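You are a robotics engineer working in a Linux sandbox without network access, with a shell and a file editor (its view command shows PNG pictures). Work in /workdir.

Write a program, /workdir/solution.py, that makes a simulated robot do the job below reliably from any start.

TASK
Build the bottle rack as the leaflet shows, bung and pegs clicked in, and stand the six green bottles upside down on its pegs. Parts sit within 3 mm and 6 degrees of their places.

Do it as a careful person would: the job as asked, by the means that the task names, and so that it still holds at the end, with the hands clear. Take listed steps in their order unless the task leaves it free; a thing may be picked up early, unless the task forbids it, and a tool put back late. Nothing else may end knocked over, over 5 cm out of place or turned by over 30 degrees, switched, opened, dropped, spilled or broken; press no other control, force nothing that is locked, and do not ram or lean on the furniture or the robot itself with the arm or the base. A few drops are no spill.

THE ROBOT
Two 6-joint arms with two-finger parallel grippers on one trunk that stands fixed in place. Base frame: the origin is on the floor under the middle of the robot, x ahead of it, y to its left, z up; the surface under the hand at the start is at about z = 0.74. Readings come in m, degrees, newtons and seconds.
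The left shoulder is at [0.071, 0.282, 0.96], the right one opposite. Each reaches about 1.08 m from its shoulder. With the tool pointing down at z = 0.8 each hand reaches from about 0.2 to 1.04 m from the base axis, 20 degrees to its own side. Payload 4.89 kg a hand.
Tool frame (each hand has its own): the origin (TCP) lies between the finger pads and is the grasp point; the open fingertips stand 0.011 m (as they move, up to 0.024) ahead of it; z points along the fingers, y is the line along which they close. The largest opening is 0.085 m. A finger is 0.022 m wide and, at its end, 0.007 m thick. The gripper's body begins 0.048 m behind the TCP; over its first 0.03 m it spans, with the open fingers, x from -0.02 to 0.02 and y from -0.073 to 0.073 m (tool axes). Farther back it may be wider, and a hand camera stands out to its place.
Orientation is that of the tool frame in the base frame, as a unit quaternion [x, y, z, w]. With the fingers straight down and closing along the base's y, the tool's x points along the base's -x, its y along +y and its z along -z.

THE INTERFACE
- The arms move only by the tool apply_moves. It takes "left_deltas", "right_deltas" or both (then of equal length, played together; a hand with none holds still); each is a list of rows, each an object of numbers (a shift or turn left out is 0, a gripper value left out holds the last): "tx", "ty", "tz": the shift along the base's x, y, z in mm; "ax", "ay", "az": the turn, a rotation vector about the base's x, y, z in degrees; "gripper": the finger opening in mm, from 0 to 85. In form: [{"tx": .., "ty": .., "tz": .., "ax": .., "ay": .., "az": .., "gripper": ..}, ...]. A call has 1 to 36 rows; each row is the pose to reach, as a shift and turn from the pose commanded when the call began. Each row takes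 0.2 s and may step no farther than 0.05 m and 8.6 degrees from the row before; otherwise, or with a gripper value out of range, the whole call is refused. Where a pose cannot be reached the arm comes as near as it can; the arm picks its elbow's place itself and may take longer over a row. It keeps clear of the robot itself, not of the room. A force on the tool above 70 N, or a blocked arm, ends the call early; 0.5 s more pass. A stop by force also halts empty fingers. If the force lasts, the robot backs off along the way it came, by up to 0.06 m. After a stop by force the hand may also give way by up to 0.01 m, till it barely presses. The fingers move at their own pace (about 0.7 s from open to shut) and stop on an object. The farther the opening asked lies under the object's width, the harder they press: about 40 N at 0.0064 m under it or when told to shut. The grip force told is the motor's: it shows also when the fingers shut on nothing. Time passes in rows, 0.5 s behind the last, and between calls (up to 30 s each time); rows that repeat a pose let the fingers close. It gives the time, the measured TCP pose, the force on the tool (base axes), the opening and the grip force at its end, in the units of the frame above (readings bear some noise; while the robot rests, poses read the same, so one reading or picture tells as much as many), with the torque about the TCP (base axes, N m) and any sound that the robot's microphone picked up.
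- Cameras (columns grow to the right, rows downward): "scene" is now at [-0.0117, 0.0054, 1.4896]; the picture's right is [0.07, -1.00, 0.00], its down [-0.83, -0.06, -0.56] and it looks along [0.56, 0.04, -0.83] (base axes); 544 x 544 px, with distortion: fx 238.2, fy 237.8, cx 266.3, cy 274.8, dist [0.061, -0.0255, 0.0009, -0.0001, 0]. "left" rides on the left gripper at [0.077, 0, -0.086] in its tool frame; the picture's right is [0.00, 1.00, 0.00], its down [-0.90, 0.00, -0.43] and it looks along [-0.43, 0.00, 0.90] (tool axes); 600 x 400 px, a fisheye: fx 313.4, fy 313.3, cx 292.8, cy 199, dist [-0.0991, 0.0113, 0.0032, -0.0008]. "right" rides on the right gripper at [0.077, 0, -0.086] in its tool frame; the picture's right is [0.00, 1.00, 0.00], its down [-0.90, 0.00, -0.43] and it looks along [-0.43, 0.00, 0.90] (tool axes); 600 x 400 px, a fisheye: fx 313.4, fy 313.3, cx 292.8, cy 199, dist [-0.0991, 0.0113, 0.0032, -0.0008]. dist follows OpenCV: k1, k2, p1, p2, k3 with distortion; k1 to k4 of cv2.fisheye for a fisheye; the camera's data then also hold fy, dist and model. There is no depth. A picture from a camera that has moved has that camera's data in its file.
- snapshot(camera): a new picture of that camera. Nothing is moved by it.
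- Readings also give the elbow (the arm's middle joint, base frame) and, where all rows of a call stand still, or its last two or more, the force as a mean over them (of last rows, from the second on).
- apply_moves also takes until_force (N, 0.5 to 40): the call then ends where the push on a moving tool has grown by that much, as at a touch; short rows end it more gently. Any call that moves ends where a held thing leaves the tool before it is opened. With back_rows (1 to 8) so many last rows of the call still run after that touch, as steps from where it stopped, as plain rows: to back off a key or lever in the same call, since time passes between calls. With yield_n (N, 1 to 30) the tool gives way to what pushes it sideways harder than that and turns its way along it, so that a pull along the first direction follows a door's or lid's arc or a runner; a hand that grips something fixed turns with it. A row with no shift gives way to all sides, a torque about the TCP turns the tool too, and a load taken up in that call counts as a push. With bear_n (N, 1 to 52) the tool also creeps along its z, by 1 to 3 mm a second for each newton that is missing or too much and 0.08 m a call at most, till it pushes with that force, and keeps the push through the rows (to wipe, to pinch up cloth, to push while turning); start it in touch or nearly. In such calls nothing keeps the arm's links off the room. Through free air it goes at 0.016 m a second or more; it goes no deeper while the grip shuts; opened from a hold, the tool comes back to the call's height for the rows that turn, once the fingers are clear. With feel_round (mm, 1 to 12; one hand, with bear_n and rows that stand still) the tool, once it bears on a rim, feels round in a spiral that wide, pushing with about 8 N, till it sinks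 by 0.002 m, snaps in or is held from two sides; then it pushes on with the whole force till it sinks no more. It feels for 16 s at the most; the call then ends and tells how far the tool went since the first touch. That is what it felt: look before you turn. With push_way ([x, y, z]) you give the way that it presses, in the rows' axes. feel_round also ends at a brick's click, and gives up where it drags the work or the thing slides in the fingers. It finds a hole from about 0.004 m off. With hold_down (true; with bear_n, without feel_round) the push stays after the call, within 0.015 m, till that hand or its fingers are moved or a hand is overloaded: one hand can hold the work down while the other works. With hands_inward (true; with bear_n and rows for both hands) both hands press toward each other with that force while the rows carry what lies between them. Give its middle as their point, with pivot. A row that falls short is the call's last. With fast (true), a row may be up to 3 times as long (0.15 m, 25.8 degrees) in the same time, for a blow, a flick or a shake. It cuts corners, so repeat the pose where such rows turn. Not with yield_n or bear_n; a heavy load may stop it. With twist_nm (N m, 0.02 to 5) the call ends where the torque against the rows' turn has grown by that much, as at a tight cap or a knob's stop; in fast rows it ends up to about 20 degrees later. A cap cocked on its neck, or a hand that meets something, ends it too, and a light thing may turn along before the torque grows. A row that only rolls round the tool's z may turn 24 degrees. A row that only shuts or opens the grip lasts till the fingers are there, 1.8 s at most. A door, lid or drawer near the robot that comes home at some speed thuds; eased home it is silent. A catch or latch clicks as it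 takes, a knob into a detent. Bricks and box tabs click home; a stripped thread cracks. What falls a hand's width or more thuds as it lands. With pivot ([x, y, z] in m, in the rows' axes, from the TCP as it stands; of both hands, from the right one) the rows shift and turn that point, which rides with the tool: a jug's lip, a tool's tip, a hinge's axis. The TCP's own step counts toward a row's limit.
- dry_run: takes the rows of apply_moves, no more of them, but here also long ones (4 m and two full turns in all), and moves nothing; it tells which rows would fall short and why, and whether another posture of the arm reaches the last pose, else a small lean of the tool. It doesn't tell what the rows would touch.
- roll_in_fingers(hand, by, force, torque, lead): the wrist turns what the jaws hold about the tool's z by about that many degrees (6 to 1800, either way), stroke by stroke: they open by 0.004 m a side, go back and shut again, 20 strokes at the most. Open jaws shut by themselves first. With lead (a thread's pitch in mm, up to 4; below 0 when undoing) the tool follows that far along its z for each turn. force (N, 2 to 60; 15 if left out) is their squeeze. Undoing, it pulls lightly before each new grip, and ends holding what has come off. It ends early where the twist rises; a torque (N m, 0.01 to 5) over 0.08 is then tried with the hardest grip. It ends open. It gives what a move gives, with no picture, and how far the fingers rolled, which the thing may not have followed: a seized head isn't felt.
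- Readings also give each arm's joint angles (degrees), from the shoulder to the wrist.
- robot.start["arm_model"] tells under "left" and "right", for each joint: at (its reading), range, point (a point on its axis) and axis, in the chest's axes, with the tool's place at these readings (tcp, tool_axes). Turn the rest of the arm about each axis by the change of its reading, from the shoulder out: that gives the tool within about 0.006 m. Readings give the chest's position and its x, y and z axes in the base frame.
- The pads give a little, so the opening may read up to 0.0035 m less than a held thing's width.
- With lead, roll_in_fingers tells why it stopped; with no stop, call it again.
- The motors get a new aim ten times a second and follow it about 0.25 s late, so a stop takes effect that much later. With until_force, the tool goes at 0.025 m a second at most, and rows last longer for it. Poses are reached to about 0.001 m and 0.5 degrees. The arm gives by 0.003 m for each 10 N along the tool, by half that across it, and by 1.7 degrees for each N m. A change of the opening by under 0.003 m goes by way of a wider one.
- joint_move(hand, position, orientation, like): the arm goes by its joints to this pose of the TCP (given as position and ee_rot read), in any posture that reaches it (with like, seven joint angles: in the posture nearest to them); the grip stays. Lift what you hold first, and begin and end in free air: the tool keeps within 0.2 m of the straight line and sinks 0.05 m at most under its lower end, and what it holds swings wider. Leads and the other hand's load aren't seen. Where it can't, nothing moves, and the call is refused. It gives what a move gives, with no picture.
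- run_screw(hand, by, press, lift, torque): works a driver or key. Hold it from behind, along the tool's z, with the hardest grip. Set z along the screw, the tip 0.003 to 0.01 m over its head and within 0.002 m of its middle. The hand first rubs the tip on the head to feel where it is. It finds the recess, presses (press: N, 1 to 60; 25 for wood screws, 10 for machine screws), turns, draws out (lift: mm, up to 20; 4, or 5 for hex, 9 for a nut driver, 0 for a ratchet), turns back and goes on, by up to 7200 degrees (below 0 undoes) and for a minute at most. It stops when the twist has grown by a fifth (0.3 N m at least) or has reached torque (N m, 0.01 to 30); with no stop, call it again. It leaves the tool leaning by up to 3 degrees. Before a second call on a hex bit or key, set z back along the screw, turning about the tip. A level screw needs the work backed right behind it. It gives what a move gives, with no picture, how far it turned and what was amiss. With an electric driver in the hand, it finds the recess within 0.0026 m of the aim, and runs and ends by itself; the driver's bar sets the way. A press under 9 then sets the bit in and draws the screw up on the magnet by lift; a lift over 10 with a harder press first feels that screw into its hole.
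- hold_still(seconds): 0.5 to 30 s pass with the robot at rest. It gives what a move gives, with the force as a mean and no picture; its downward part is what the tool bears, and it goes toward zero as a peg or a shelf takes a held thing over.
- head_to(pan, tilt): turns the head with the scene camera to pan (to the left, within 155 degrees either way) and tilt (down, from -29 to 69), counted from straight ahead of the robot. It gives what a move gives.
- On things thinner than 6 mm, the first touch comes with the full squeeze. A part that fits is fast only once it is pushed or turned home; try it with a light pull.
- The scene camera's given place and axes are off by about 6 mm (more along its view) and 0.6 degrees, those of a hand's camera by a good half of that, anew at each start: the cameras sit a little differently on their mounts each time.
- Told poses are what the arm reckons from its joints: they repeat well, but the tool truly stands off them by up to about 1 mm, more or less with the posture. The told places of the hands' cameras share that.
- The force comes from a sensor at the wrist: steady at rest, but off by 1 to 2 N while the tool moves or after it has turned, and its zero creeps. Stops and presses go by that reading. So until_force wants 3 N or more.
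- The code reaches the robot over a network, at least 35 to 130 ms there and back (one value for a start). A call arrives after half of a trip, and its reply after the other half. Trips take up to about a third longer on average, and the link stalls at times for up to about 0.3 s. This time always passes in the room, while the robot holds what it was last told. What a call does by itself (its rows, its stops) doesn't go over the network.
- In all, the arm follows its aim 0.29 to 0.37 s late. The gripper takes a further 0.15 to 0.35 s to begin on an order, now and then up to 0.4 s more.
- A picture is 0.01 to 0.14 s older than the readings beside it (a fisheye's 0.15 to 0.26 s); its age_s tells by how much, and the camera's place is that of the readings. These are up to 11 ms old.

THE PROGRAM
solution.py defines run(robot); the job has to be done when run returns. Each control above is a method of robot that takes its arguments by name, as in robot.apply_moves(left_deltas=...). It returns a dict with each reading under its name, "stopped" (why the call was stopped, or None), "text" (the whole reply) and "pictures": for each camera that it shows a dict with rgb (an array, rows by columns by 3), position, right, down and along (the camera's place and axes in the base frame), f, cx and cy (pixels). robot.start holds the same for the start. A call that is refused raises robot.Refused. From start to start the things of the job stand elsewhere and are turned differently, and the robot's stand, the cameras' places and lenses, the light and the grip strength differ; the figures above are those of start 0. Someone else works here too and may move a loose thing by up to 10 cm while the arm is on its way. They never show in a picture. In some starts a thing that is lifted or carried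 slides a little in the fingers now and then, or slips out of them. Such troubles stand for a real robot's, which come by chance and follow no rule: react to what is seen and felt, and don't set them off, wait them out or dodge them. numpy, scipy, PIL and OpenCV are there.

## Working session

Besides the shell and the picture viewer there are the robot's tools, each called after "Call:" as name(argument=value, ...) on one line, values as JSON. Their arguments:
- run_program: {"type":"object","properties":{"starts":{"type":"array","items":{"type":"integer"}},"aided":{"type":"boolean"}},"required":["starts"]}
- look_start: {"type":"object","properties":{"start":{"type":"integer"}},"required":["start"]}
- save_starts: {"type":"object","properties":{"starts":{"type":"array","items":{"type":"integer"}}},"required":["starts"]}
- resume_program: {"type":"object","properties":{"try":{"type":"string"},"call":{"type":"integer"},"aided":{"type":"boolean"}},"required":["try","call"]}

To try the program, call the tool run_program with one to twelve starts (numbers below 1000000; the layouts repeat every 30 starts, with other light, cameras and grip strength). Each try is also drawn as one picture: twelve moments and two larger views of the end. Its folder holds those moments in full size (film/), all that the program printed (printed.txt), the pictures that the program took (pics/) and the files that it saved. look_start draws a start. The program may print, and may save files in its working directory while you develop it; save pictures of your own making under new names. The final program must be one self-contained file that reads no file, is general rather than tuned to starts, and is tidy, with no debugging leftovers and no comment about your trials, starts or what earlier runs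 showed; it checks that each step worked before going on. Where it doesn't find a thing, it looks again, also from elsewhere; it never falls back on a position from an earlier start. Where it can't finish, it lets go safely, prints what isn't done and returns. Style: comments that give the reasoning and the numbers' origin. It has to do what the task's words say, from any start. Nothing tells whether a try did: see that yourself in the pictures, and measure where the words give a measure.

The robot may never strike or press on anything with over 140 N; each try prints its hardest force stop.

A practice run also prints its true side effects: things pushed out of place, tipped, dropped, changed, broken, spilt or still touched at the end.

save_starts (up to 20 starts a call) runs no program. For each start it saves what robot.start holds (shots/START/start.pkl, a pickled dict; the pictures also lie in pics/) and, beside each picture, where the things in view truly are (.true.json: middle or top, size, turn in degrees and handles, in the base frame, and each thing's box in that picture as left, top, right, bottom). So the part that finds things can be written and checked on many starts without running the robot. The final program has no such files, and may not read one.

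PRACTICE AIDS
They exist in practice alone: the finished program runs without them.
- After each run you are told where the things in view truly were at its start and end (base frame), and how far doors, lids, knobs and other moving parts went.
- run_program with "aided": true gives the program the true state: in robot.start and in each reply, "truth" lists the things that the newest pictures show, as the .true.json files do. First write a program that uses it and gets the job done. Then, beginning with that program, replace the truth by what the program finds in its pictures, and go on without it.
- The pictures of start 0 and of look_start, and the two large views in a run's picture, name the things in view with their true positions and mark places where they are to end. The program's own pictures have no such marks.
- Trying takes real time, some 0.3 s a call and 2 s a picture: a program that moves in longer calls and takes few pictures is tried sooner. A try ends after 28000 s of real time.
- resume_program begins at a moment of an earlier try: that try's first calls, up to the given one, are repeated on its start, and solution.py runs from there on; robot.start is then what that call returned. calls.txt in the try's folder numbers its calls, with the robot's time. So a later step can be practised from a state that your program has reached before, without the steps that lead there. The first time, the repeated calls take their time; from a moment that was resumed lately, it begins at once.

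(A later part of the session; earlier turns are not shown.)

```bash
cd /workdir && cat src/a_head.py src/b_things.py src/c_vision.py
```

```text
"""Build the bottle rack as the leaflet shows and stand six bottles upside down on its pegs.

The leaflet's order is: bung, both rails, the pegs of the rail that lies to the left of the way from
the pan's middle to its drain, the other rail's pegs, and then the bottles, row by row in that order.

The right hand builds. The left hand lifts each bottle by its neck and holds it out level, and the
right hand takes it by its base, which turns it over without a hand having to go low among the others.
Things are found by laying their outlines on the hand cameras' pictures, and are looked at again from
just above before every grasp and every placing.

Lengths are in m and angles in degrees unless said otherwise. Sizes of things were measured in the
pictures; those of the hand come from the robot's description.
"""
import contextlib
import copy
import itertools
from collections import namedtuple

import cv2
import numpy as np
from scipy import ndimage
from scipy.spatial.distance import cdist
from scipy.spatial.transform import Rotation

UP = np.array([0.0, 0.0, 1.0])
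TABLE_Z = 0.74
FLOOR = 0.004                         # thickness of the floors of the pan and the trays
REACH = (0.25, -0.72, 1.15, 0.72)     # x0, y0, x1, y1 of what the hands can reach
CAMERA_AT = np.array([0.077, 0.0, -0.086])
CAMERA_ALONG = np.array([-0.43, 0.0, 0.903])

# Places in the pan, whose x runs from its middle to its drain, and on a rail, whose x runs along it.
DRAIN_AT = np.array([0.046, 0.0, 0.009])
BUNG_SEAT = np.array([0.046, 0.0, 0.005])
RAIL_SEATS = ((0.0, 0.052, FLOOR), (0.0, -0.052, FLOOR))
STUDS = (0.0, -0.092, 0.092)
PEG_SEAT_Z = 0.014
BOTTLE_SEAT_Z = 0.013                 # a bottle's mouth rests on the foot of its peg


class Setback(Exception):
    """A step went wrong in a way that looking again and retrying may cure."""


# Geometry


def unit(v):
    return np.asarray(v, float) / np.linalg.norm(v)


def about(axis, degrees):
    return Rotation.from_euler(axis, degrees, degrees=True).as_matrix()


def angle_between(axes, other_axes):
    return np.degrees(Rotation.from_matrix(axes @ other_axes.T).magnitude())


def heading_of(v):
    return float(np.degrees(np.arctan2(v[1], v[0])))


def wrap(degrees, period=360.0):
    return (degrees + period / 2) % period - period / 2


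def apart(a, b):
    """Distance seen from above."""
    return float(np.hypot(a[0] - b[0], a[1] - b[1]))


def axes_along(way):
    """Axes whose z points this way and whose y is level."""
    return about("ZY", [heading_of(way), np.degrees(np.arccos(np.clip(way[2], -1, 1)))])


def pose_at(position, yaw, slant=0.0, swing=0.0):
    """A tool pose as six numbers. From fingers straight down, the tool is slanted about its
    closing line toward the heading yaw (the camera trails behind), then swung sideways."""
    return np.r_[position, yaw, slant, swing].astype(float)


def axes_of(pose):
    return about("ZXY", [pose[3], pose[5], -pose[4]]) * [-1.0, 1.0, -1.0]


def pose_of(position, axes):
    yaw, swing, slant = Rotation.from_matrix(axes * [-1.0, 1.0, -1.0]).as_euler("ZXY", degrees=True)
    return pose_at(position, yaw, -slant, swing)


def shifted(pose, by):
    return pose + np.r_[by, 0, 0, 0]


def clearance(spheres, others, slack=0.0):
    """Least distance between two sets of spheres, given as rows (x, y, z, radius),
    if the others may stand off sideways by the slack."""
    beside = np.maximum(cdist(spheres[:, :2], others[:, :2]) - slack, 0)
    return float((np.hypot(beside, spheres[:, 2:3] - others[:, 2]) - spheres[:, 3:] - others[:, 3]).min(initial=1))


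# The things


def turned_piece(profile, x=0.0):
    """Points on a convex solid of revolution, from (radius, height) pairs in mm."""
    angles = np.linspace(0, 2 * np.pi, 24, endpoint=False)
    return np.array([(x + r * np.cos(a) / 1000, r * np.sin(a) / 1000, z / 1000) for r, z in profile for a in angles])


def plate(length, width, z, corner=0.0):
    """Points round a level rectangle with rounded corners."""
    return np.vstack([turned_piece([(corner * 1000, 0)]) + (x * (length / 2 - corner), y * (width / 2 - corner), z)
                      for x in (1, -1) for y in (1, -1)])


class Kind:
    """A kind of thing: the cue that sets it off in a picture, the match that a true one exceeds, its
    outline as convex pieces above the middle of its foot, spheres (x, y, z, radius) that cover it, and
    the faces that show instead of that outline when its y points up, it is upside down, or its y points down."""

    def __init__(self, name, cue, least_match, pieces, spheres, faces=()):
        self.name, self.cue, self.least_match, self.faces = name, cue, least_match, faces
        self.pieces, self.points, self.spheres = pieces, np.vstack([*pieces, *faces]), np.reshape(spheres, (-1, 4))
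        self.radius, self.height = self.points[:, 1].max(), self.points[:, 2].max()


PAN = Kind("pan", "light", 0.7, [plate(0.2965, 0.200, 0.0175, 0.016)],
           [(0.146 * x, 0.098 * y, 0.014, 0.004) for run in np.linspace(-1, 1, 35)
            for x, y in ((run, 1), (run, -1), (1, run), (-1, run))])
DRAIN = Kind("drain", "dark", 0.4, [turned_piece([(6.8, 0)])], [])
RAIL = Kind("rail", "plain", 0.5,
            [plate(0.2633, 0.0451, 0.0132)] + [turned_piece([(4.2, 15.5), (4.2, 21)], x) for x in STUDS],
            [(x, y, 0.007, 0.007) for x in np.linspace(-0.125, 0.125, 29) for y in (-0.017, 0, 0.017)]
            + [(x, 0, 0.018, 0.005) for x in STUDS],
            [plate(0.2633, 0.0128, 0.0225)[:, [0, 2, 1]] + UP * 0.007, plate(0.2633, 0.0451, 0.0005),
             plate(0.2633, 0.0128, -0.0225)[:, [0, 2, 1]] + UP * 0.007])
BUNG = Kind("bung", "dark", 0.5,
            [turned_piece([(5, 0), (6.5, 2), (6.5, 7)]), turned_piece([(11, 6.5), (10.8, 9.5)]),
             turned_piece([(6, 10), (6, 23.2)])],
            [(0, 0, 0.0105, 0.011), (0, 0, 0.018, 0.007)])
PEG = Kind("peg", "red", 0.45,
           [turned_piece([(14.6, 0.3), (14.7, 11.6)]), turned_piece([(7.1, 11), (7.1, 66), (3, 79.2)])],
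           [(0, 0, 0.010, 0.016)] + [(0, 0, z, 0.008) for z in (0.03, 0.04, 0.05, 0.06, 0.072)])
BOTTLE = Kind("bottle", "green", 0.45,
              [turned_piece([(24.5, 1), (26.6, 3), (26.8, 86), (24.8, 96), (20, 106), (13, 118)]),
               turned_piece([(12.7, 118), (12.4, 149.5)])],
              [(0, 0, z, 0.029) for z in (0.025, 0.045, 0.07, 0.09)] + [(0, 0, z, 0.016) for z in (0.12, 0.138)]
              + [(x, y, 0.012, 0.015) for x in (0.011, -0.011) for y in (0.011, -0.011)])
# An A3 sheet that leans back by 22 degrees on a tent-shaped stand.
LEAFLET = Kind("leaflet", "light", 0.65, [(plate(0.297, 0.42, 0) + (0.1485, 0, 0)) @ about("y", 68)],
               [(0.11 + side * (0.088 - 0.4 * z), y, z, 0.024) for side in (1, -1)
                for y in np.linspace(-0.19, 0.19, 13) for z in np.linspace(0.01, 0.26, 9)])
PADS = Kind("open finger pads", "edge", 0.7,
            [np.vstack([plate(0.022, 0.0375, side * y, 0.004)[:, [0, 2, 1]] for y in (0.0425, 0.0493)])
             + UP * (0.011 - 0.0375 / 2) for side in (1, -1)], [])
ROUND = (BUNG, PEG, BOTTLE)


class Thing:
    """Where a thing is believed to be: the middle of its foot, and its axes."""

    def __init__(self, kind, foot, axes=np.eye(3)):
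        self.kind, self.foot, self.axes = kind, np.array(foot, float), axes
        self.match = self.seen = 0.0
        self.lost = False

    def at(self, local):
        return self.foot + np.asarray(local) @ self.axes.T

    def along(self, height):
        return self.at(UP * height)

    @property
    def middle(self):
        return self.along(self.kind.height / 2)

    @property
    def yaw(self):
        return heading_of(self.axes[:, 0])

    @property
    def tilt(self):
        return float(np.degrees(np.arccos(np.clip(self.axes[2, 2], -1, 1))))

    @property
    def lowest(self):
        return self.at(self.kind.points)[:, 2].min()

    @property
    def convincing(self):
        return self.match > self.kind.least_match

    @property
    def certain(self):
        return self.match > self.kind.least_match + 0.15

    def pieces(self):
        pieces, faces = self.kind.pieces, self.kind.faces
        if faces and self.tilt > 50:
            pieces = [faces[1]] if self.tilt > 130 else [faces[0 if self.axes[2, 1] > 0 else 2]] + pieces[1:]
        return [self.at(piece) for piece in pieces]

    def spheres(self):
        return np.c_[self.at(self.kind.spheres[:, :3]), self.kind.spheres[:, 3]]

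    def carried(self, origin, axes):
        """The thing as seen from outside the frame (origin, axes) in which it is given."""
        return Thing(self.kind, origin + axes @ self.foot, axes @ self.axes)

    def relative_to(self, origin, axes):
        return self.carried(-axes.T @ origin, axes.T)

    def turned(self, turn, pivot):
        return self.carried(pivot - turn @ pivot, turn)

    def put_on(self, point):
        """The thing as it is turned now, with its middle over the point and resting at its height."""
        return Thing(self.kind, self.foot + point - np.r_[self.middle[:2], self.lowest], self.axes)

    def become(self, other):
        self.foot, self.axes, self.lost = other.foot, other.axes, False


def spheres_of(things):
    return np.vstack([np.empty((0, 4))] + [thing.spheres() for thing in things])


def fingertip(gap):
    """How far the fingertips stand ahead of the TCP: they swing on 57 mm links,
    from 24 mm when shut to 11 mm when fully open."""
    return 0.024 - 0.057 + np.sqrt(0.057 ** 2 - (gap / 2 - 0.005) ** 2)


def hand_pieces(gap):
    """What a hand's camera sees of it, as convex pieces in the tool frame: fingers, links and palm."""
    tip, half = fingertip(gap), gap / 2
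    outlines = [(0.0115, [(half, tip), (half + 0.008, tip), (half + 0.014, tip - 0.018),
                          (half + 0.014, tip - 0.04), (half, tip - 0.04)]),
                (0.019, [(half + 0.001, tip - 0.038), (half + 0.034, tip - 0.038), (0.075, -0.07),
                         (0.075, -0.085), (0.006, -0.085)]),
                (0.021, [(0, -0.055), (0.03, -0.055), (0.03, -0.085), (0, -0.085)])]
    return [np.array([(x, side * y, z) for y, z in outline for x in (depth, -depth)])
            for depth, outline in outlines for side in (1, -1)]


def hand_spheres(gap):
    """Spheres that cover a hand, in the tool frame: camera, body, and then the fingers with their links."""
    tip, half = fingertip(gap), gap / 2
    spheres = [(0.082, 0, -0.100, 0.020), (0.055, 0, -0.115, 0.014), (-0.042, 0, -0.104, 0.026),
               (0, 0, -0.075, 0.028), (0, 0, -0.115, 0.040), (0, 0, -0.160, 0.042), (0, 0, -0.200, 0.042)]
    for side in (1, -1):
        spheres += [(x, side * (half + 0.004), tip - 0.004, 0.004) for x in (0.0075, 0, -0.0075)]
        spheres += [(x, side * (half + 0.005), tip - back, 0.007) for x in (0.005, -0.005) for back in (0.016, 0.029)]
        spheres += [(0, side * (half + 0.017), tip - 0.052, 0.017),
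                    (0, side * (half / 2 + 0.037), -0.054, 0.017), (0, side * 0.055, -0.078, 0.018)]
    return np.array(spheres)


# Seeing


def ramp(values, low, high):
    return np.clip((values - low) / (high - low), 0, 1)


def sample(image, pixels):
    """Bilinear lookup at a rows-by-columns array of pixel places; zero outside the picture."""
    return cv2.remap(image, pixels.astype(np.float32), None, cv2.INTER_LINEAR)


class View:
    """One picture of a hand's camera, with its place and the cue maps derived from it."""

    def __init__(self, picture, tcp, tool_axes, gap):
        self.tool = tcp, tool_axes
        self.origin = np.array(picture["position"])
        self.axes = np.array([picture[name] for name in ("right", "down", "along")]).T
        self.told = tool_axes.T @ (self.origin - tcp), tool_axes.T @ self.axes
        self.focal = np.array([picture["f"], picture["fy"]])
        self.centre = np.array([picture["cx"], picture["cy"]])
        self.distortion = np.r_[np.array(picture["dist"])[::-1], 1.0]
        self.hand = [tcp + piece @ tool_axes.T for piece in hand_pieces(gap)]
        # Ratios of colours do not change with exposure; the 12 keeps the grain out of black.
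        self.image = cv2.GaussianBlur(np.float32(picture["rgb"]), (0, 0), 0.7) + 12
        logs = np.log(self.image)
        red, green, blue = logs.transpose(2, 0, 1)
        # Counting blueness as brightness sets the black bung off from the blue table as well as from a tray.
        bright = 2 * blue - red
        darkness = cv2.morphologyEx(bright, cv2.MORPH_BLACKHAT, np.ones((61, 61), np.uint8))
        # Log ratios: pegs over 0.8 and wood 0.3; glass over 0.2; the table 0.6; grey things under 0.1.
        self.cues = {"red": ramp(red - np.maximum(green, blue), 0.3, 0.8),
                     "green": ramp(green - np.maximum(red, blue), 0.05, 0.2),
                     "blue": ramp(blue - red, 0.2, 0.4),
                     "dark": ramp(darkness, 0.5, 1.0) * ramp(np.maximum(red, green) - blue, 0.5, 0.3)}

    def calibrate(self, pads):
        """Place the camera so that the pads, which seem to stand as given in the tool frame, stand true."""
        (tcp, tool_axes), (origin, axes) = self.tool, self.told
        self.origin = tcp + tool_axes @ pads.axes.T @ (origin - pads.foot)
        self.axes = tool_axes @ pads.axes.T @ axes

    def project(self, points):
        local = (points - self.origin) @ self.axes
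        radius = np.hypot(local[..., 0], local[..., 1]) + 1e-9
        angle = np.minimum(np.arctan2(radius, local[..., 2]), 1.5)
        scale = angle * np.polyval(self.distortion, angle ** 2) / radius
        return self.centre + self.focal * local[..., :2] * scale[..., None]

    def faces(self, thing):
        return unit(thing.middle - self.origin) @ self.axes[:, 2] > 0.4

    def rim(self, piece):
        """Points on a convex piece's outline, some four pixels apart, and their outward normals."""
        rays = piece - self.origin
        ahead = unit(rays.mean(0))
        across = unit(np.cross(self.axes[:, 1], ahead))
        flat = rays @ np.c_[across, np.cross(ahead, across)] / np.maximum(rays @ ahead, 1e-3)[:, None]
        corners = piece[cv2.convexHull(np.float32(flat), returnPoints=False)[:, 0]]
        sides = np.roll(corners, -1, 0) - corners
        normals = np.cross(sides, corners - self.origin)
        sizes = np.linalg.norm(normals, axis=1) + 1e-12
        ends = np.r_[0, np.cumsum(self.focal[0] * sizes / ((corners + sides / 2 - self.origin) ** 2).sum(1))]
        count = int(np.clip(ends[-1] / 4, 16, 400))
        place = np.interp((np.arange(count) + 0.5) * ends[-1] / count, ends, np.arange(len(ends)))
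        side = place.astype(int)
        return corners[side] + (place - side)[:, None] * sides[side], (normals / sizes[:, None])[side]

    def cover(self, pieces):
        mask = np.zeros(self.image.shape[:2], np.float32)
        for piece in pieces:
            cv2.fillPoly(mask, [np.int32(self.project(self.rim(piece)[0]) * 16)], 1.0, shift=4)
< truncated lines 335-384 >
            contrast = np.maximum(-rise[..., 0], 0) / 0.07
        else:
            contrast = np.abs(rise).max(2) / 0.05
        response = contrast ** 2 / (1 + contrast ** 2)
        # Thinning puts a strong edge, which saturates over several pixels, at its steepest place.
        steepest = ndimage.maximum_filter1d(contrast, 3, axis=1)
        response *= (contrast / (steepest + 1e-6)) ** 3
        if cue == "plain":
            # A rail's top is featureless, so an edge that lies beyond another belongs to its shadow.
            passed = np.maximum.accumulate(response * (contrast >= steepest), axis=1)
            response[~studs, 2:] *= 1 - passed[~studs, :-2]
        elif cue in ("red", "green"):
            # Glass mirrors its surroundings where the view grazes it, so other edges count too, but less.
            fading = ramp(-np.gradient(sample(self.cues[cue], pixels), axis=1), 0.05, 0.4)
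            response = np.maximum(fading, response * (0.6 if cue == "green" else 0.35))
        free = sample(clear, pixels)
        outer = np.ones(len(points), bool)
        if thing.kind in ROUND:
            outer = sample(self.silhouette([thing]), pixels)[:, steps == 2].ravel() < 0.5
        shown = outer & (free[:, steps == 0].ravel() > 0.5)
        parts = points, normals, pixel, (response * free)[:, 8:-8], telltale, outer / max(outer.sum(), 1)
        return [part[shown] for part in parts]


def fit(guess, views, spread, others=(), blur=4.0, pivot=None, frame=np.eye(3)):
    """Move a thing's model until its outline lies on the pictures' edges. The spread says how far
    the guess may be off: mm along and degrees about the frame's axes. Edges attract from about blur
    pixels at first, and from one pixel in the end. The result tells how many whole outlines were in
    sight (seen), and how well edges and colour agree with them (match, 0 to 1)."""
    pivot = guess.middle if pivot is None else pivot
    scale = np.r_[np.array(spread[:3]) / 1000, np.radians(spread[3:])]
    views = [view for view in views if view.faces(guess)]
    clears = [view.clear_for(guess, others) for view in views]
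    change, thing = np.zeros(7), Thing(guess.kind, guess.foot, guess.axes)
    if not views:
        return thing
    for width in np.geomspace(blur, 1.0, 4).tolist() + [1.0]:
        reach = int(2.5 * width + 2)
        steps = np.arange(-reach, reach + 1)
        found = [view.edges(thing, clear, reach) for view, clear in zip(views, clears)]
        points, normals, pixel, response, telltale, share = (np.concatenate(part) for part in zip(*found))
        # The seventh unknown lets the outline swell by half a pixel or so, as glare and blur make it do.
        slope = np.c_[np.c_[normals @ frame, np.cross(points - pivot, normals) @ frame] * scale / pixel[:, None],
                      np.full(len(points), 0.5)]
        offset = slope[:, :6] @ change[:6]
        for _ in range(5):
            pull = response * np.exp(-0.5 * ((steps - (slope @ change - offset)[:, None]) / width) ** 2)
            total = pull.sum(1) + 1e-9
            # Each point is good to half a pixel, but eight neighbours err alike and count as one.
            weight = total / (total + 0.5) / (8 * 0.5 ** 2 * width)
            change = np.linalg.solve(np.eye(7) + slope.T * weight @ slope,
                                     slope.T @ (weight * (pull @ steps / total + offset)))
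        turn = Rotation.from_rotvec(frame @ (change[3:6] * scale[3:])).as_matrix()
        thing = guess.carried(pivot + frame @ (change[:3] * scale[:3]) - turn @ pivot, turn)
    on_edge = ramp(pull.max(1), 0.1, 0.4)
    thing.seen, thing.match = float(share.sum()), float(on_edge[~telltale].sum() / max((~telltale).sum(), 8))
    if telltale.any():
        thing.match *= min(1.0, 0.3 + float(on_edge[telltale].mean()))
    if guess.kind.cue in views[0].cues:
        coloured, in_sight = sum(view.colour_in(thing, clear) for view, clear in zip(views, clears))
        thing.match *= float(coloured / (in_sight + 1))
    return thing


def best_fit(guesses, *arguments, **options):
    """The best of several fits; the first guess is the likeliest, so the others must do clearly better."""
    fits = [fit(guess, *arguments, **options) for guess in guesses]
    return max(fits, key=lambda thing: thing.match + 0.03 * (thing is fits[0]))


def refit(thing, view, others):
    """Measure anew where a thing stands on what it rests on; it is found from about 10 mm off."""
    turn = 0 if thing.kind in ROUND and not 20 < thing.tilt < 160 else 6 if thing.kind in ROUND else 1
    guesses = [Thing(thing.kind, thing.foot + about("z", thing.yaw) @ (x, y, 0), thing.axes)
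               for x, y in [(0, 0)] + [(x, y) for x in (0.004, -0.004) for y in (0.004, -0.004)]]
    return best_fit(guesses, [view], (3, 3, 0, 0, 0, turn), others, blur=2.5 if thing.kind is RAIL else 5)


def seeming_pads(views):
    """Where one hand's open pads seem to be in the tool frame. The camera sits some 4 mm off its told
    place, while the pads' true place is known, so this is the camera's calibration."""
    views = [copy.copy(view) for view in views]
    for view in views:
        (view.origin, view.axes), view.hand = view.told, hand_pieces(0.085)[2:]
    guesses = [Thing(PADS, (0, y, z)) for y in (0, -0.004, 0.004) for z in (0, -0.006, 0.006)]
    return best_fit(guesses, views, (4, 4, 4, 0.2, 0.2, 0.2), blur=6)


def rest(thing, views, others):
    """Put a thing on the table or on a tray's or the pan's floor, by the colour round it: the 4 mm between
    them is less than the pictures' parallax tells well. What is clearly higher rests on something else."""
    reach = thing.kind.radius + 0.007
    ring = np.array([thing.middle + about("z", yaw) @ (reach, 0, 0) for yaw in range(0, 360, 15)])
    if thing.kind is RAIL:
        ring = thing.at([(x, y, 0) for x in np.linspace(-0.12, 0.12, 12) for y in (reach, -reach)])
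    ring[:, 2] = TABLE_Z
    votes, voters = poll(views, "blue", ring[None], [thing] + [other for other in others if other.kind in ROUND])
    sink = thing.lowest - TABLE_Z - FLOOR * (votes.sum() < 0.3 * voters.sum())
    if sink < 0.007:
        thing.foot = thing.foot - UP * sink
    return thing


def grid(area, step, height):
    """Points over the area (x0, y0, x1, y1) at a height above the table."""
    x, y = np.meshgrid(np.arange(area[0], area[2], step), np.arange(area[1], area[3], step), indexing="ij")
    return np.float32(np.dstack([x, y, np.full_like(x, TABLE_Z + height)]))


def poll(views, cue, points, hiding):
    """In how many pictures each point shows the cue, and in how many it is in sight."""
    votes, voters = 0, 0
    for view in views:
        clear, pixels = view.clear(hiding), view.project(points.reshape(-1, *points.shape[-2:]))
        votes, voters = votes + sample(view.cues[cue] * clear, pixels), voters + sample(clear, pixels)
    return votes.reshape(points.shape[:-1]), voters.reshape(points.shape[:-1])


def vote(*question):
    """The share of the pictures, counted as two at least, in which each point shows the cue."""
    votes, voters = poll(*question)
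    return votes / (np.maximum(voters, 2) + 0.2)


def overlaps(thing, others):
    rivals = [other for other in others if other.kind is thing.kind or {other.kind, thing.kind} <= set(ROUND)]
    return clearance(thing.spheres(), spheres_of(rivals)) < (-0.008 if thing.kind in ROUND else -0.003)


def flat_guesses(kind, views, area, others, roll=0):
    """The likeliest places of a flat thing that lies with this roll. The pictures' edges are laid on a map
    of the table, as unit complex numbers at twice their angle so that contrast does not matter, and the
    thing's outline is slid over that map at each yaw."""
    model = Thing(kind, np.zeros(3), about("x", roll))
    model = model.put_on(np.zeros(3)) if roll else model
    step, edge_height = 0.0025, model.pieces()[0][:, 2].min()
    points = grid(area, step, edge_height + FLOOR * (kind is RAIL))
    edges, voters = 0, 0
    for view in views:
        pixels = view.project(points)
        clear = sample(view.clear([other for other in others if other.kind in ROUND]), pixels)
        clear = cv2.erode(clear, np.ones((7, 7), np.uint8))
        logs = cv2.GaussianBlur(sample(np.log(view.image), pixels), (0, 0), 0.8)
        doubled = ((np.gradient(logs, axis=0) + 1j * np.gradient(logs, axis=1)) ** 2).mean(2)
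        edges, voters = edges + clear * doubled / (np.abs(doubled) + 0.04 ** 2), voters + clear
    edges = edges / np.maximum(voters, 1.5)
    half = int(np.linalg.norm(kind.points[:, :2], axis=1).max() / step) + 3
    score, best_yaw = np.zeros(edges.shape), np.zeros(edges.shape)
    # The leaflet faces its reader; the others look alike after half a turn.
    for yaw in range(-45, 46, 2) if kind is LEAFLET else range(-90, 90, 2):
        drawing = np.zeros((2 * half + 1, 2 * half + 1), np.uint8)
        for number, piece in enumerate(model.pieces()):
            hull = cv2.convexHull(np.int32(((piece @ about("z", yaw).T)[:, 1::-1] / step + half) * 16))
            cv2.fillConvexPoly(drawing, hull, 0 if number else 255, cv2.LINE_AA, shift=4)
        drawing = cv2.GaussianBlur(np.float32(drawing), (0, 0), 0.7)
        outline = (np.gradient(drawing, axis=0) + 1j * np.gradient(drawing, axis=1)) ** 2
        outline /= np.abs(outline).sum()
        agreement = sum(cv2.filter2D(np.float32(part(edges)), -1, np.float32(part(outline)),
                                     borderType=cv2.BORDER_CONSTANT) for part in (np.real, np.imag))
        best_yaw[agreement > score] = yaw
        score = np.maximum(score, agreement)
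    peaks = np.argwhere((score == ndimage.maximum_filter(score, int(kind.radius / step / 2) + 1)) & (score > 0.1))
    peaks = sorted(map(tuple, peaks), key=lambda cell: -score[cell])[:6 if kind is PAN else 20]
    return [model.carried(points[cell] - UP * edge_height, about("z", best_yaw[cell])) for cell in peaks]


def fit_aslant(rail, views, others):
    """Fit a rail that may have come to lie on a rim or on another thing."""
    for rises, blur in (((0.004, 0.012, 0.020), 5), ((0,), 2.5)):
        guesses = [Thing(RAIL, rail.foot + UP * rise, rail.axes) for rise in rises]
        rail = best_fit(guesses, views, (6, 6, 6, 10, 4, 3), others, blur=blur, frame=rail.axes)
    return rail


def find_flat(kind, views, area, others, count):
    """Up to count pans, rails or leaflets besides the others."""
    spread = {PAN: (5, 5, 0, 0, 0, 2), RAIL: (4, 4, 2, 0, 0, 2), LEAFLET: (10, 20, 0, 0, 1, 3)}[kind]
    fits = [fit(guess, views, spread, others, blur=2.5 if kind is RAIL else 4)
            for guess in flat_guesses(kind, views, area, others)]
    found = []
    while len(found) < count:
        fits = sorted((thing for thing in fits if thing.seen > 1 and not overlaps(thing, others + found)),
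                      key=lambda thing: -thing.match)
        best = fits[0] if fits else Thing(kind, np.zeros(3))
        if kind is RAIL and not best.certain:
            guesses = fits[:5]
            for roll in (180, 90, -90):
                guesses += [guess for guess in flat_guesses(kind, views, area, others, roll)
                            if not overlaps(guess, others + found)][:4]
            aslant = [fit_aslant(guess, views, others) for guess in guesses]
            best = max([best] + [thing for thing in aslant if not overlaps(thing, others + found)],
                       key=lambda thing: thing.match + 0.08 * (thing is best))
        if not best.convincing:
            break
        found.append(best)
    return found


def fit_fallen(kind, cloud, views, others):
    """Fit a thing that may lie in any way within a cloud of points. Tried are: upright, along the cloud's
    longest extent, and level along that of its low part, since a few pictures leave a cloud too tall."""
    low = cloud[cloud[:, 2] < cloud[:, 2].min() + kind.radius]
    lies = [(cloud, UP)]
    if kind is BUNG:
        # It is as wide as it is long. It lies on its flange and plug, or on its flange and knob.
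        lies += [(low, about("ZY", [yaw, tilt])[:, 2]) for yaw in range(0, 360, 45) for tilt in (57, 110)]
    else:
        for part, weights in ((cloud, 1), (low, (1, 1, 0))):
            longest = np.linalg.svd((part - part.mean(0)) * weights, full_matrices=False)[2][0]
            lies += [(part, longest), (part, -longest)]
    spread = (10, 10, 10, 15, 15, 15)
    guesses = [Thing(kind, part.mean(0) - way * 0.42 * kind.height, axes_along(way)) for part, way in lies]
    thing = best_fit([fit(guess, views, spread, others, blur=8) for guess in guesses], views, spread, others)
    thing.axes = axes_along(UP if thing.tilt < 8 else thing.axes[:, 2])
    return thing


def find_round(kind, views, area, others, count):
    """Up to count bungs, pegs or bottles besides the others, standing or fallen. Points in space that
    show the thing's colour in all pictures suggest where to try its model."""
    step = kind.radius / 3
    levels = np.array([grid(area, step, z) for z in np.linspace(FLOOR + step, kind.height + 0.01, 7)])
    untried = np.ones(levels.shape[1:3])
    found, votes = [], None
    for _ in range(count + 10):
        known = others + found
        if votes is None:
            # The leaflet is left out with the known things, as its drawings have the real things' colours.
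            votes = vote(views, kind.cue, levels, [other for other in known if other.kind not in (PAN, RAIL)])
        column = ndimage.gaussian_filter(votes.mean(0), 1)
        if kind is BUNG:
            # Shadows are dark too, but not so compact.
            column -= ndimage.gaussian_filter(column, 4)
        column *= untried
        i, j = np.unravel_index(column.argmax(), column.shape)
        if column[i, j] < 0.06 or sum(thing.certain for thing in found) >= count:
            break
        untried[np.linalg.norm(levels[0] - levels[0, i, j], axis=2) < 1.5 * kind.radius] = 0
        thing = fit(Thing(kind, np.r_[levels[0, i, j, :2], TABLE_Z + FLOOR / 2]), views, (8, 8, 5, 0, 0, 0), known)
        labels = ndimage.label(votes > 0.75 * votes[:, i, j].max())[0]
        near = np.linalg.norm(levels[..., :2] - levels[0, i, j, :2], axis=3) < kind.height
        cloud = levels[near & (labels == labels[:, i, j].max())]
        if thing.match < kind.least_match + 0.25 and len(cloud) > 3:
            fallen = fit_fallen(kind, cloud, views, known)
            thing = fallen if fallen.match > thing.match + 0.08 else thing
        if thing.convincing and thing.seen > 1 and not overlaps(thing, known):
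            found.append(thing)
            votes = None
    return sorted(found, key=lambda thing: -thing.match)[:count]


def find(kind, views, area, others, count=1):
    found = (find_round if kind in ROUND else find_flat)(kind, views, area, others, count)
    return [thing if kind in (PAN, LEAFLET) else rest(thing, views, others) for thing in found]


def drain_of(pan):
    return Thing(DRAIN, pan.at(DRAIN_AT))
```

```bash
cd /workdir && sed -n 72,128p src/c_vision.py; cat src/e_arm.py
```

```text
    def cover(self, pieces):
        mask = np.zeros(self.image.shape[:2], np.float32)
        for piece in pieces:
            cv2.fillPoly(mask, [np.int32(self.project(self.rim(piece)[0]) * 16)], 1.0, shift=4)
        return mask

    def silhouette(self, things):
        return self.cover([piece for thing in things if self.faces(thing) for piece in thing.pieces()])

    def clear(self, things):
        """Where the picture shows something other than the lens's border, the hand and these things."""
        lens = np.zeros(self.image.shape[:2], np.float32)
        cv2.circle(lens, tuple(int(c) for c in self.centre), int(0.98 * self.focal[0]), 1.0, -1)
        free = lens * (1 - self.cover(self.hand)) * (1 - self.silhouette(things))
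        return cv2.erode(free, np.ones((5, 5), np.uint8), borderValue=0)

    def clear_for(self, thing, others):
        """Where nothing hides the thing or, being of its kind, blends with it."""
        def in_the_way(other):
            if other.kind not in ROUND:
                return other.foot[2] > thing.foot[2] + 0.008
            nearer = np.linalg.norm(other.middle - self.origin) < np.linalg.norm(thing.middle - self.origin)
            return nearer or other.kind is thing.kind or thing.kind not in ROUND
        return self.clear(filter(in_the_way, others))

    def colour_in(self, thing, clear):
        """How many of the thing's pixels show its colour, and how many are in sight."""
        inside = self.silhouette([thing]) * clear
        return np.array([(inside * self.cues[thing.kind.cue]).sum(), inside.sum()])

    def lacks(self, thing, others):
        """Whether a bung, peg or bottle is plainly not where it is believed to be."""
        clear = self.clear_for(thing, others)
        coloured, in_sight = self.colour_in(thing, clear)
        return sample(clear, self.project(thing.spheres()[None, :, :3])).mean() > 0.5 and coloured < 0.35 * in_sight

    def edges(self, thing, clear, reach):
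        """For each visible point of the thing's outline: its place, its normal, a pixel's size there, how
        much the picture looks like that outline at each pixel step along the normal, whether it is a
        telltale, and its share of the whole outline."""
        rims = [self.rim(piece) for piece in thing.pieces()]
        points, normals = (np.vstack(part) for part in zip(*rims))
        # Any two parallel edges look like a rail; only its studs tell or, if they are hidden, its ends.
        studs, ends = np.arange(len(points)) >= len(rims[0][0]), np.abs(normals @ thing.axes[:, 0]) > 0.3
        telltale = (studs if studs.any() else ends) & (thing.kind is RAIL)
        pixel = np.linalg.norm(points - self.origin, axis=1) / self.focal[0]
        steps = np.arange(-reach - 8, reach + 9)
        pixels = self.project(points[:, None] + steps[:, None] * (normals * pixel[:, None])[:, None])
        cue, colour = thing.kind.cue, sample(self.image, pixels)
        rise = np.gradient(colour, axis=1) / (colour.mean((1, 2), keepdims=True) + 1)
        # The divisors are the relative change per pixel that counts as half an edge; grain makes 0.01.
        if cue == "dark":
            contrast = np.maximum(rise[..., 2], 0) / 0.14
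        elif cue == "light":
            contrast = np.maximum(-rise[..., 0], 0) / 0.07
        else:
            contrast = np.abs(rise).max(2) / 0.05


# Moving

# What a hand holds: the thing, where it sits in the tool frame, and the opening that it keeps.
Load = namedtuple("Load", "thing held gap")


class Arm:
    """One arm: its kinematics, its camera, and moves given as poses in the base frame."""

    def __init__(self, robot, name):
        self.robot, self.name = robot, name
        self.side = 1 if name == "left" else -1
        model = robot.start["arm_model"][name]
        point, lateral = np.array(model["point"]), np.array(model["axis"][1])
        self.base = point[0] + robot.start["chest position"]
        self.upper, self.fore = (np.linalg.norm(np.cross(point[b] - point[a], lateral)) for a, b in ((1, 3), (3, 4)))
        self.wrist_link = abs((point[6] - point[5]) @ model["axis"][5])
        self.wrist_offset = abs((point[6] - point[0]) @ lateral)
        self.tool_length = (model["tcp"] - point[5]) @ np.array(model["tool_axes"][2])
        self.pads = Thing(PADS, np.zeros(3))
        self.load = None
        self.makeshift = False      # the load is held in a way that only serves to set it down
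        self.clicked = False
        self.read(robot.start)
        self.commanded = self.position, self.axes
        self.pose = pose_of(self.position, self.axes)

    def read(self, reply):
        self.position = np.array(reply[self.name + "_position"])
        self.axes = Rotation.from_quat(reply[self.name + "_ee_rot"]).as_matrix()
        self.gap = reply[self.name + "_finger_gap"]
        self.clicked |= "snap" in str(reply.get("heard"))
        if self.load:
            self.load.thing.become(self.load.held.carried(self.position, self.axes))

    def grip(self, thing, width):
        """Shut the fingers on a thing. They centre it, and their pads give by up to 3.5 mm."""
        self.fingers(0)
        if not width - 0.004 < self.gap < width + 0.003:
            raise Setback("the %s hand missed a %s" % (self.name, thing.kind.name))
        self.load = Load(thing, thing.relative_to(self.position, self.axes), self.gap)
        self.load.held.foot[1] = 0

    def measure_load(self, view, others):
        """See how a load that hangs from the hand has slid or swung in the fingers."""
        thing, frame = self.load.thing, about("z", self.pose[3])
        if thing.kind is BUNG:
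            return      # black between black fingers, it shows too little of its outline
        guesses = [Thing(thing.kind, thing.foot - UP * slide, thing.axes).turned(
            frame @ about("y", swing) @ frame.T, self.position) for slide in (0, 0.006) for swing in (0, -5, 5)]
        spread = {RAIL: (1, 0.3, 2, 0, 0.7, 0.1), PEG: (0.7, 0.3, 3, 0.3, 1, 0),
                  BOTTLE: (1.5, 0.4, 4, 0.7, 2, 0.3)}[thing.kind]
        seen = best_fit(guesses, [view], spread, others, blur=6, pivot=self.position, frame=frame)
        # The fingers vouch for it, so less of a match will do: its like may stand right behind it.
        if seen.match > thing.kind.least_match / 2:
            self.load = self.load._replace(held=seen.relative_to(self.position, self.axes))
            thing.become(seen)

    def has_lost_load(self, reported=False):
        if not self.load or not (reported or self.gap < self.load.gap / 2):
            return False
        self.load.thing.lost, self.load = True, None
        return True

    def besides_load(self, things):
        return [thing for thing in things if not (self.load and thing is self.load.thing)]

    def look(self):
        view = View(self.robot.snapshot(camera=self.name)["pictures"][self.name], self.position, self.axes, self.gap)
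        view.calibrate(self.pads)
        return view

    def posture(self, pose):
        """Closed-form inverse kinematics, elbow up: how much reach is left, whether the joints
        allow the pose, and spheres round the wrist and the end of the forearm."""
        axes = axes_of(pose)
        wrist = pose[:3] - self.tool_length * axes[:, 2] - self.base
        radius = max(np.hypot(wrist[0], wrist[1]), self.wrist_offset)
        heading = np.arctan2(wrist[1], wrist[0]) + self.side * np.arcsin(self.wrist_offset / radius)
        ahead = np.array([np.cos(heading), np.sin(heading), 0.0])
        inward = self.side * np.array([ahead[1], -ahead[0], 0.0])
        pitch = np.arctan2(-axes[:, 2] @ ahead, -axes[2, 2])
        link = np.cos(pitch) * ahead - np.sin(pitch) * UP
        roll = np.arctan2(link @ axes[:, 1], -link @ axes[:, 0])
        knee = wrist - self.wrist_link * link
        span = np.hypot(knee @ ahead, knee[2])
        elbow = np.arccos(np.clip((span ** 2 - self.upper ** 2 - self.fore ** 2)
                                  / (2 * self.upper * self.fore), -1, 1))
        forearm = np.arctan2(knee @ ahead, knee[2]) + np.arctan2(
            self.upper * np.sin(elbow), self.fore + self.upper * np.cos(elbow))
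        # The joints' ranges less a margin; a tool square to the arm's plane is a singularity.
        allowed = (np.degrees(elbow) < 155 and -55 < np.degrees(forearm - pitch) < 262
                   and abs(axes[:, 2] @ inward) < 0.97 and abs(np.degrees(roll)) < 165 and radius > 0.22)
        end = knee - self.wrist_offset * inward
        back = -np.sin(forearm) * ahead - np.cos(forearm) * UP
        centres = [wrist, knee, knee - 0.02 * link, (knee + end) / 2, end, end + 0.08 * back, end + 0.16 * back]
        spheres = np.c_[self.base + np.array(centres), np.full(len(centres), 0.048)]
        return self.upper + self.fore - span, allowed, spheres

    def reaches(self, pose):
        spare, allowed, _ = self.posture(pose)
        return allowed and spare >= 0.005

    def spheres(self, pose, gap, load=None):
        local = np.vstack([hand_spheres(gap)] + ([load.held.spheres()] if load else []))
        return np.vstack([np.c_[pose[:3] + local[:, :3] @ axes_of(pose).T, local[:, 3]], self.posture(pose)[2]])

    def choose(self, options, gap, rise, things):
        """Of (cost, pose) options, the best that can be come down to by the rise without touching the things,
        or None. A quarter turn away from a relaxed wrist costs 1, and so does each 5 mm of room less than
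        25 mm; for the fingers, whose place is known better, each 1 mm less than 5 mm."""
        obstacles, best = spheres_of(self.besides_load(things)), (np.inf, None)
        for cost, pose in sorted(options, key=lambda option: option[0]):
            heading = heading_of(pose[:3] - self.base)
            pose = pose_at(pose[:3], heading + wrap(pose[3] - heading), *pose[4:])
            cost += abs(pose[3] - heading / 2) / 90
            if cost < best[0] and self.reaches(pose) and self.reaches(shifted(pose, UP * rise)):
                body = self.spheres(pose, gap)
                bulk = body[body[:, 3] > 0.01]
                # All but the fingers must stay above the trays' rims, which are lower than the pan's.
                room = min(clearance(bulk, obstacles), (bulk[:, 2] - bulk[:, 3]).min() - TABLE_Z - PAN.height)
                least = min(room, clearance(body, obstacles))
                cost += max(0, 0.025 - room) / 0.005 + max(0, 0.005 - least) / 0.001
                if least > 0.001 and cost < best[0]:
                    best = cost, pose
        return best[1]

    @staticmethod
    def line(start, end, step=0.045):
        """Poses from start to end, in steps that one row may take (0.05 m and 8.6 degrees)."""
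        probes = [axes_of(pose) for pose in np.linspace(start, end, 7)]
        arc = 6 * max(angle_between(a, b) for a, b in zip(probes, probes[1:]))
        rows = int(max(1, np.ceil(np.linalg.norm(end[:3] - start[:3]) / step), np.ceil(arc / 8.0)))
        return list(np.linspace(start, end, rows + 1)[1:])

    def play(self, poses, gap=None, settle=0, **options):
        """Run through poses and stand still for settle rows. Returns True if a touch that was asked for ended it."""
        poses = list(poses) + [poses[-1]] * settle
        if angle_between(axes_of(poses[0]), self.commanded[1]) > 8.5:
            poses.insert(0, self.pose)
        for first in range(0, len(poses), 36):
            part, rows = poses[first:first + 36], []
            for pose in part:
                turn = Rotation.from_matrix(axes_of(pose) @ self.commanded[1].T).as_rotvec(degrees=True)
                values = np.r_[(pose[:3] - self.commanded[0]) * 1000, turn]
                rows.append(dict(zip(("tx", "ty", "tz", "ax", "ay", "az"), values.tolist())))
            if gap is not None and first == 0:
                rows[0]["gripper"] = float(np.clip(gap * 1000, 0, 85))
            reply = self.robot.apply_moves(**{self.name + "_deltas": rows}, **options)
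            self.read(reply)
            stopped, short = reply["stopped"] or "", "out of reach" in reply["text"]
            if stopped or short or "bear_n" in options:
                # Rows count from the commanded pose, which the robot resets in these cases.
                self.pose = min([self.pose] + part, key=lambda pose: angle_between(axes_of(pose), self.axes))
                self.take_measured_pose()
            else:
                self.pose, self.commanded = part[-1], (part[-1][:3], axes_of(part[-1]))
            if self.has_lost_load("left the tool" in stopped):
                raise Setback("the %s hand's load slipped out" % self.name)
            if "as was asked" in stopped:
                return True
            if stopped or (short and np.linalg.norm(self.position - part[-1][:3]) > 0.01):
                raise Setback(stopped or "the %s arm fell short" % self.name)
        return False

    def take_measured_pose(self):
        self.pose = np.r_[self.position, self.pose[3:]]
        self.commanded = self.position, self.axes

    def move(self, pose, step=0.035, **options):
        return self.play(self.line(self.pose, pose, step), **options)

    def lift(self, height, **options):
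        self.move(shifted(self.pose, UP * height), 0.015, **options)

    def move_exactly(self, pose, **options):
        """Move through free air, and take out what earlier stops have left of an offset."""
        for _ in range(2):
            self.move(pose, 0.02, settle=2, **options)
            if np.linalg.norm(self.position - pose[:3]) < 0.0006 and angle_between(axes_of(pose), self.axes) < 0.4:
                break
            self.take_measured_pose()

    def lower(self, pose, force):
        """Go gently toward a pose until something resists. Returns by how much the hand stays above it."""
        for _ in range(4):
            height = self.position[2]
            touched = self.move(pose, 0.005, settle=1, until_force=force)
            # A glancing touch ends the call as well, so only a stop without headway counts.
            if not touched or height - self.position[2] < 0.003 or self.position[2] - pose[2] < 0.002:
                break
        return self.position[2] - pose[2]

    def fingers(self, gap):
        self.play([self.pose], gap=gap, settle=1)

    def release(self, gap):
        self.load = None
        self.fingers(gap)
        self.take_measured_pose()

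    def within_reach(self, pose):
        """The pose, drawn in toward the arm's base as far as its reach demands."""
        inward = unit((self.base - pose[:3]) * [1, 1, 0])
        for _ in range(8):
            lack = 0.004 - self.posture(pose)[0]
            if lack <= 0:
                break
            pose = shifted(pose, (lack + 0.001) * inward)
        return pose

    def travel(self, goal, things, gap=None, lowest=0.0):
        """Go up, across and down, at the least height that clears the things well, and come to rest."""
        start, things = self.pose, self.besides_load(things)
        across = [start] + self.line(start, goal, 0.04)
        obstacles, loose = spheres_of(things), spheres_of(thing for thing in things if thing.kind is not LEAFLET)
        # Loose things may have been shifted by up to 0.1 m since they were seen, so a long way allows
        # for that. With a load it allows for less, as what is carried low does not fall far.
        slack = min(0.03 if self.load else 0.1, apart(start, goal) / 2)
        lowest, best = max(lowest, min(start[2], goal[2])), (-np.inf, None)
        for height in np.arange(lowest, max(1.22, lowest + 0.01), 0.015):
            level = [self.within_reach(shifted(pose, UP * max(0, height - pose[2]))) for pose in across]
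            body = np.vstack([self.spheres(pose, max(self.gap, gap or 0), self.load) for pose in level])
            room = min(clearance(body, obstacles), clearance(body, loose, slack),
                       (body[:, 2] - body[:, 3]).min() - TABLE_Z - 0.01)
            if room > best[0] + 0.002:
                best = room, level
            if room > 0.015:
                break
        poses = []
        for a, b in zip([start] + best[1], best[1] + [goal]):
            if not np.allclose(a, b):
                poses += self.line(a, b)
        self.play(poses or [goal], gap=gap, settle=2)
        self.take_measured_pose()
```

```bash
cd /workdir && cat src/f_bench.py
```

```text
# Keeping track of what is where

# What there is to find. Things with a colour of their own come first, as they hide parts of the others.
COUNTS = {BOTTLE: 6, PEG: 6, PAN: 1, LEAFLET: 1, RAIL: 2, BUNG: 1}
SAFE_Z = 1.11                         # the fingers pass 0.08 m over the leaflet, which is the tallest thing
# Places from which every part of the table is seen at least twice; each hand ends out of the other's way.
SURVEY = {"left": ((0.72, 0.35), (0.47, 0.15), (0.42, 0.5)),
          "right": ((0.72, -0.2), (0.72, -0.45), (0.47, -0.1), (0.42, -0.5))}


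class Seat:
    """A place in the rack, given on the thing in another seat, and the thing that is known to be in it."""

    def __init__(self, kind, base=None, offset=(0, 0, 0), axes=np.eye(3)):
        self.kind, self.base, self.local = kind, base, Thing(kind, offset, axes)
        self.thing = None

    def wanted(self):
        return self.local.carried(self.base.thing.foot, self.base.thing.axes)

    def holds(self, thing):
        """Whether a thing is in this seat. A rail between its ribs and a bottle round its peg have some
        1 mm of play and are off by 8 mm or more otherwise, which leaves room for the errors of measuring."""
        if thing is None or thing.kind is not self.kind or self.base.thing is None:
            return False
        ends = [(0.13, 0, 0), (-0.13, 0, 0)] if self.kind is RAIL else [UP * self.kind.height * 0.7]
        off = cdist(thing.at(ends), self.wanted().at(ends)).min(1).max()
        return off < (0.008 if self.kind is BOTTLE else 0.004) and abs(thing.tilt - self.local.tilt) < 9


class Bench:
    """What is believed to stand where, and the looking that keeps it true."""

    def __init__(self, arms):
        self.arms, self.things, self.homes = arms, [], []
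        self.doubted, self.surveys = set(), 0
        self.pan = Seat(PAN)
        rails = [Seat(RAIL, self.pan, offset) for offset in RAIL_SEATS]
        pegs = [[Seat(PEG, rail, (x, 0, PEG_SEAT_Z)) for x in STUDS] for rail in rails]
        bottles = [[Seat(BOTTLE, peg, UP * (BOTTLE_SEAT_Z + BOTTLE.height), about("x", 180)) for peg in row]
                   for row in pegs]
        self.steps = {"the bung": [Seat(BUNG, self.pan, BUNG_SEAT)],
                      "the first rail": rails[:1], "the second rail": rails[1:],
                      "the first row of pegs": pegs[0], "the second row of pegs": pegs[1],
                      "the first row of bottles": bottles[0], "the second row of bottles": bottles[1]}
        self.seats = [seat for step in self.steps.values() for seat in step]

    def besides(self, thing):
        return [other for other in self.things if other is not thing]

    def loose(self):
        fixed = [seat.thing for seat in self.seats] + [arm.load.thing for arm in self.arms if arm.load]
        return [thing for thing in self.things if thing not in fixed]

    def missing(self):
        counts = {kind: count - sum(thing.kind is kind for thing in self.things) for kind, count in COUNTS.items()}
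        return {kind: count for kind, count in counts.items() if count}

    def resting_places(self, thing):
        """(cost, place) options to put a thing down: upright where one of its kind has stood, or where the rails
        have lain, which is well inside a tray. There it may also be left in another way, to be taken anew."""
        kind, places = thing.kind, [home for home in self.homes if home.kind is thing.kind]
        spots = [[home.at((x, 0, 0)) for x in (0, 0.06, -0.06)] for home in self.homes if home.kind is RAIL]
        if kind is RAIL:
            places += [Thing(RAIL, home.foot, home.axes @ about("x", 180)).put_on(home.foot) for home in places]
        elif spots:
            # Lying, it points to the middle of the arms' reach, as the hand that stands it up leans that way.
            places += [Thing(kind, spot, about("ZY", [180 * (spot[0] > 0.6) + turn, tilt])).put_on(spot)
                       for spot in (np.mean(spots, 0) if kind is BOTTLE else np.vstack(spots))
                       for tilt in {BUNG: (0,), PEG: (0, 98), BOTTLE: (0, 90, 180)}[kind]
                       for turn in ((30, -30) if tilt % 180 else (0,))]
        others = spheres_of(self.besides(thing))
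        rooms = [clearance(place.spheres(), others) for place in places]
        return [(place.tilt / 5 + max(0, 0.07 - room) / 0.01 + 5 * apart(place.foot, thing.foot), place)
                for room, place in zip(rooms, places) if room > 0.005]

    def update(self, thing, measured):
        """Take a new measure of a thing; what is seated on it goes along."""
        thing.become(measured)
        for seat in self.seats:
            if seat.thing and seat.base.thing is thing:
                self.update(seat.thing, seat.wanted())

    def make_way_for(self, worker=None, goal=None):
        """Take the other hands aside, and farther if the worker will come near. A load stays over the table."""
        for arm in self.arms:
            x, y, slant = (self.pan.thing.foot[0], 0.4, arm.pose[4]) if arm.load else (0.42, 0.5, 0)
            aside = arm.within_reach(pose_at((x, arm.side * y, SAFE_Z), 0, slant))
            if goal is not None and not arm.load and min(apart(aside, p) for p in worker.spheres(goal, 0)) < 0.2:
                aside = shifted(aside, (-0.16, arm.side * 0.08, 0.05))
            if arm is not worker and np.linalg.norm(arm.position - aside[:3]) > 0.01:
                arm.travel(aside, self.things)

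    def survey(self):
        """Look over the whole table with both hands, from other places each time."""
        ahead, yaw = ((0, 0), (0.1, 40), (-0.06, -40))[self.surveys % 3]
        views = []
        for arm in self.arms:
            if self.surveys:
                self.make_way_for(arm)
            own = []
            for x, y in SURVEY[arm.name]:
                arm.travel(arm.within_reach(pose_at((x + ahead, y, SAFE_Z), yaw)), self.things, 0.085, SAFE_Z)
                own.append(arm.look())
            if not arm.pads.convincing:
                arm.pads = max(arm.pads, seeming_pads(own), key=lambda pads: pads.convincing)
                for view in own:
                    view.calibrate(arm.pads)
            views += own
        self.surveys += 1
        self.review(views, REACH)
        self.homes += [copy.copy(thing) for thing in self.loose() if not overlaps(thing, self.homes)
                       and sum(home.kind is thing.kind for home in self.homes) < COUNTS[thing.kind]]

    def inspect(self, point):
        """Look at a place from three sides with a free hand, and at the whole table if something stays missing."""
        arm = min(self.arms, key=lambda arm: (bool(arm.load), apart(arm.position, point)))
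        point, views = np.r_[point[:2], TABLE_Z], []
        for side in (-60, 0, 60):
            aims = [pose_at(point, heading_of(point - arm.base) + side * share, slant)
                    for share in (1, 0.6) for slant in (-10, 0, 10, 20, 30)]
            # From 0.36 m the picture takes in the whole pan, at about 1 mm a pixel.
            options = [(abs(aim[4]) / 10 + abs(aim[3] - aims[0][3]) / 8 + 20 * distance,
                        shifted(aim, -axes_of(aim) @ (CAMERA_AT + CAMERA_ALONG * distance)))
                       for aim in aims for distance in (0.36, 0.42, 0.48)]
            pose = arm.choose(options, 0.085, 0, self.things)
            if pose is not None:
                self.make_way_for(arm, pose)
                arm.travel(pose, self.things, 0.085)
                views.append(arm.look())
        if len(views) > 1:
            self.review(views, np.r_[point[:2] - 0.3, point[:2] + 0.3])
        if self.missing() and not any(arm.load for arm in self.arms):
            self.survey()

    def review(self, views, area):
        """Bring the beliefs in line with pictures of an area: drop what is not there, find what is missing."""
        loose = self.loose()
        for thing in sorted(self.things, key=lambda thing: (thing.kind in ROUND, thing.kind is RAIL)):
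            within = all(area[:2] < thing.foot[:2]) and all(thing.foot[:2] < area[2:])
            if within and thing.kind is not LEAFLET and (thing in loose or thing.kind is RAIL):
                seen = fit(thing, views, (3, 3, 0, 0, 0, 1), self.besides(thing), 2.5 if thing.kind is RAIL else 4)
                if seen.seen > 1 and seen.certain and thing.tilt < 1:
                    self.update(thing, seen)
                elif thing.kind is PAN:
                    self.follow_pan(seen, views)
                elif seen.seen > 1.3 and thing in loose:
                    self.things.remove(thing)
        for kind, count in self.missing().items():
            drains = [drain_of(thing) for thing in self.things if thing.kind is PAN]
            for thing in find(kind, views, area, self.things + drains, count):
                self.things.append(self.take_pan(thing, views) if kind is PAN else thing)
        for seat in self.seats:
            if seat.thing is None and seat.kind in (RAIL, BOTTLE):
                seat.thing = next(filter(seat.holds, self.loose()), None)

    def take_pan(self, found, views):
        """Turn the pan's x toward its drain, which its outline does not tell."""
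        ways = [Thing(PAN, found.foot, found.axes @ about("z", turn)) for turn in (0, 180)]
        self.pan.thing = max(ways, key=lambda way: fit(drain_of(way), views, (2, 2, 0, 0, 0, 0), self.things).match)
        return self.pan.thing

    def follow_pan(self, in_place, views):
        """A pan that fits badly in its place is partly covered, or has been shifted; a tray farther off is not it."""
        pan = self.pan.thing
        found = find(PAN, views, np.r_[pan.foot[:2] - 0.3, pan.foot[:2] + 0.3], self.besides(pan))
        best = max([in_place] + [other for other in found if apart(other.foot, pan.foot) < 0.15],
                   key=lambda other: other.match)
        if best.convincing and best.seen > 1:
            self.update(pan, Thing(PAN, best.foot, about("z", pan.yaw + wrap(best.yaw - pan.yaw, 180))))

    def confirm(self, target, view):
        """Measure the target, if any, anew in a close picture, and see that the things round it are still there."""
        gone = [thing for thing in self.loose() if thing.kind in ROUND and thing is not target
                and apart(thing.foot, view.tool[0]) < 0.3 and view.lacks(thing, self.besides(thing))]
        if target:
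            seen = refit(target, view, self.besides(target))
            if seen.seen > 0.25 and seen.convincing:
                self.update(target, seen)
            elif seen.seen > 0.25:
                gone.insert(0, target)
        # What is doubted a second time has just been upheld by three pictures, which outvote this one.
        gone = [thing for thing in gone if thing not in self.doubted]
        self.doubted.update(gone)
        if gone:
            raise Setback("a %s is not where it was seen" % gone[0].kind.name)
```

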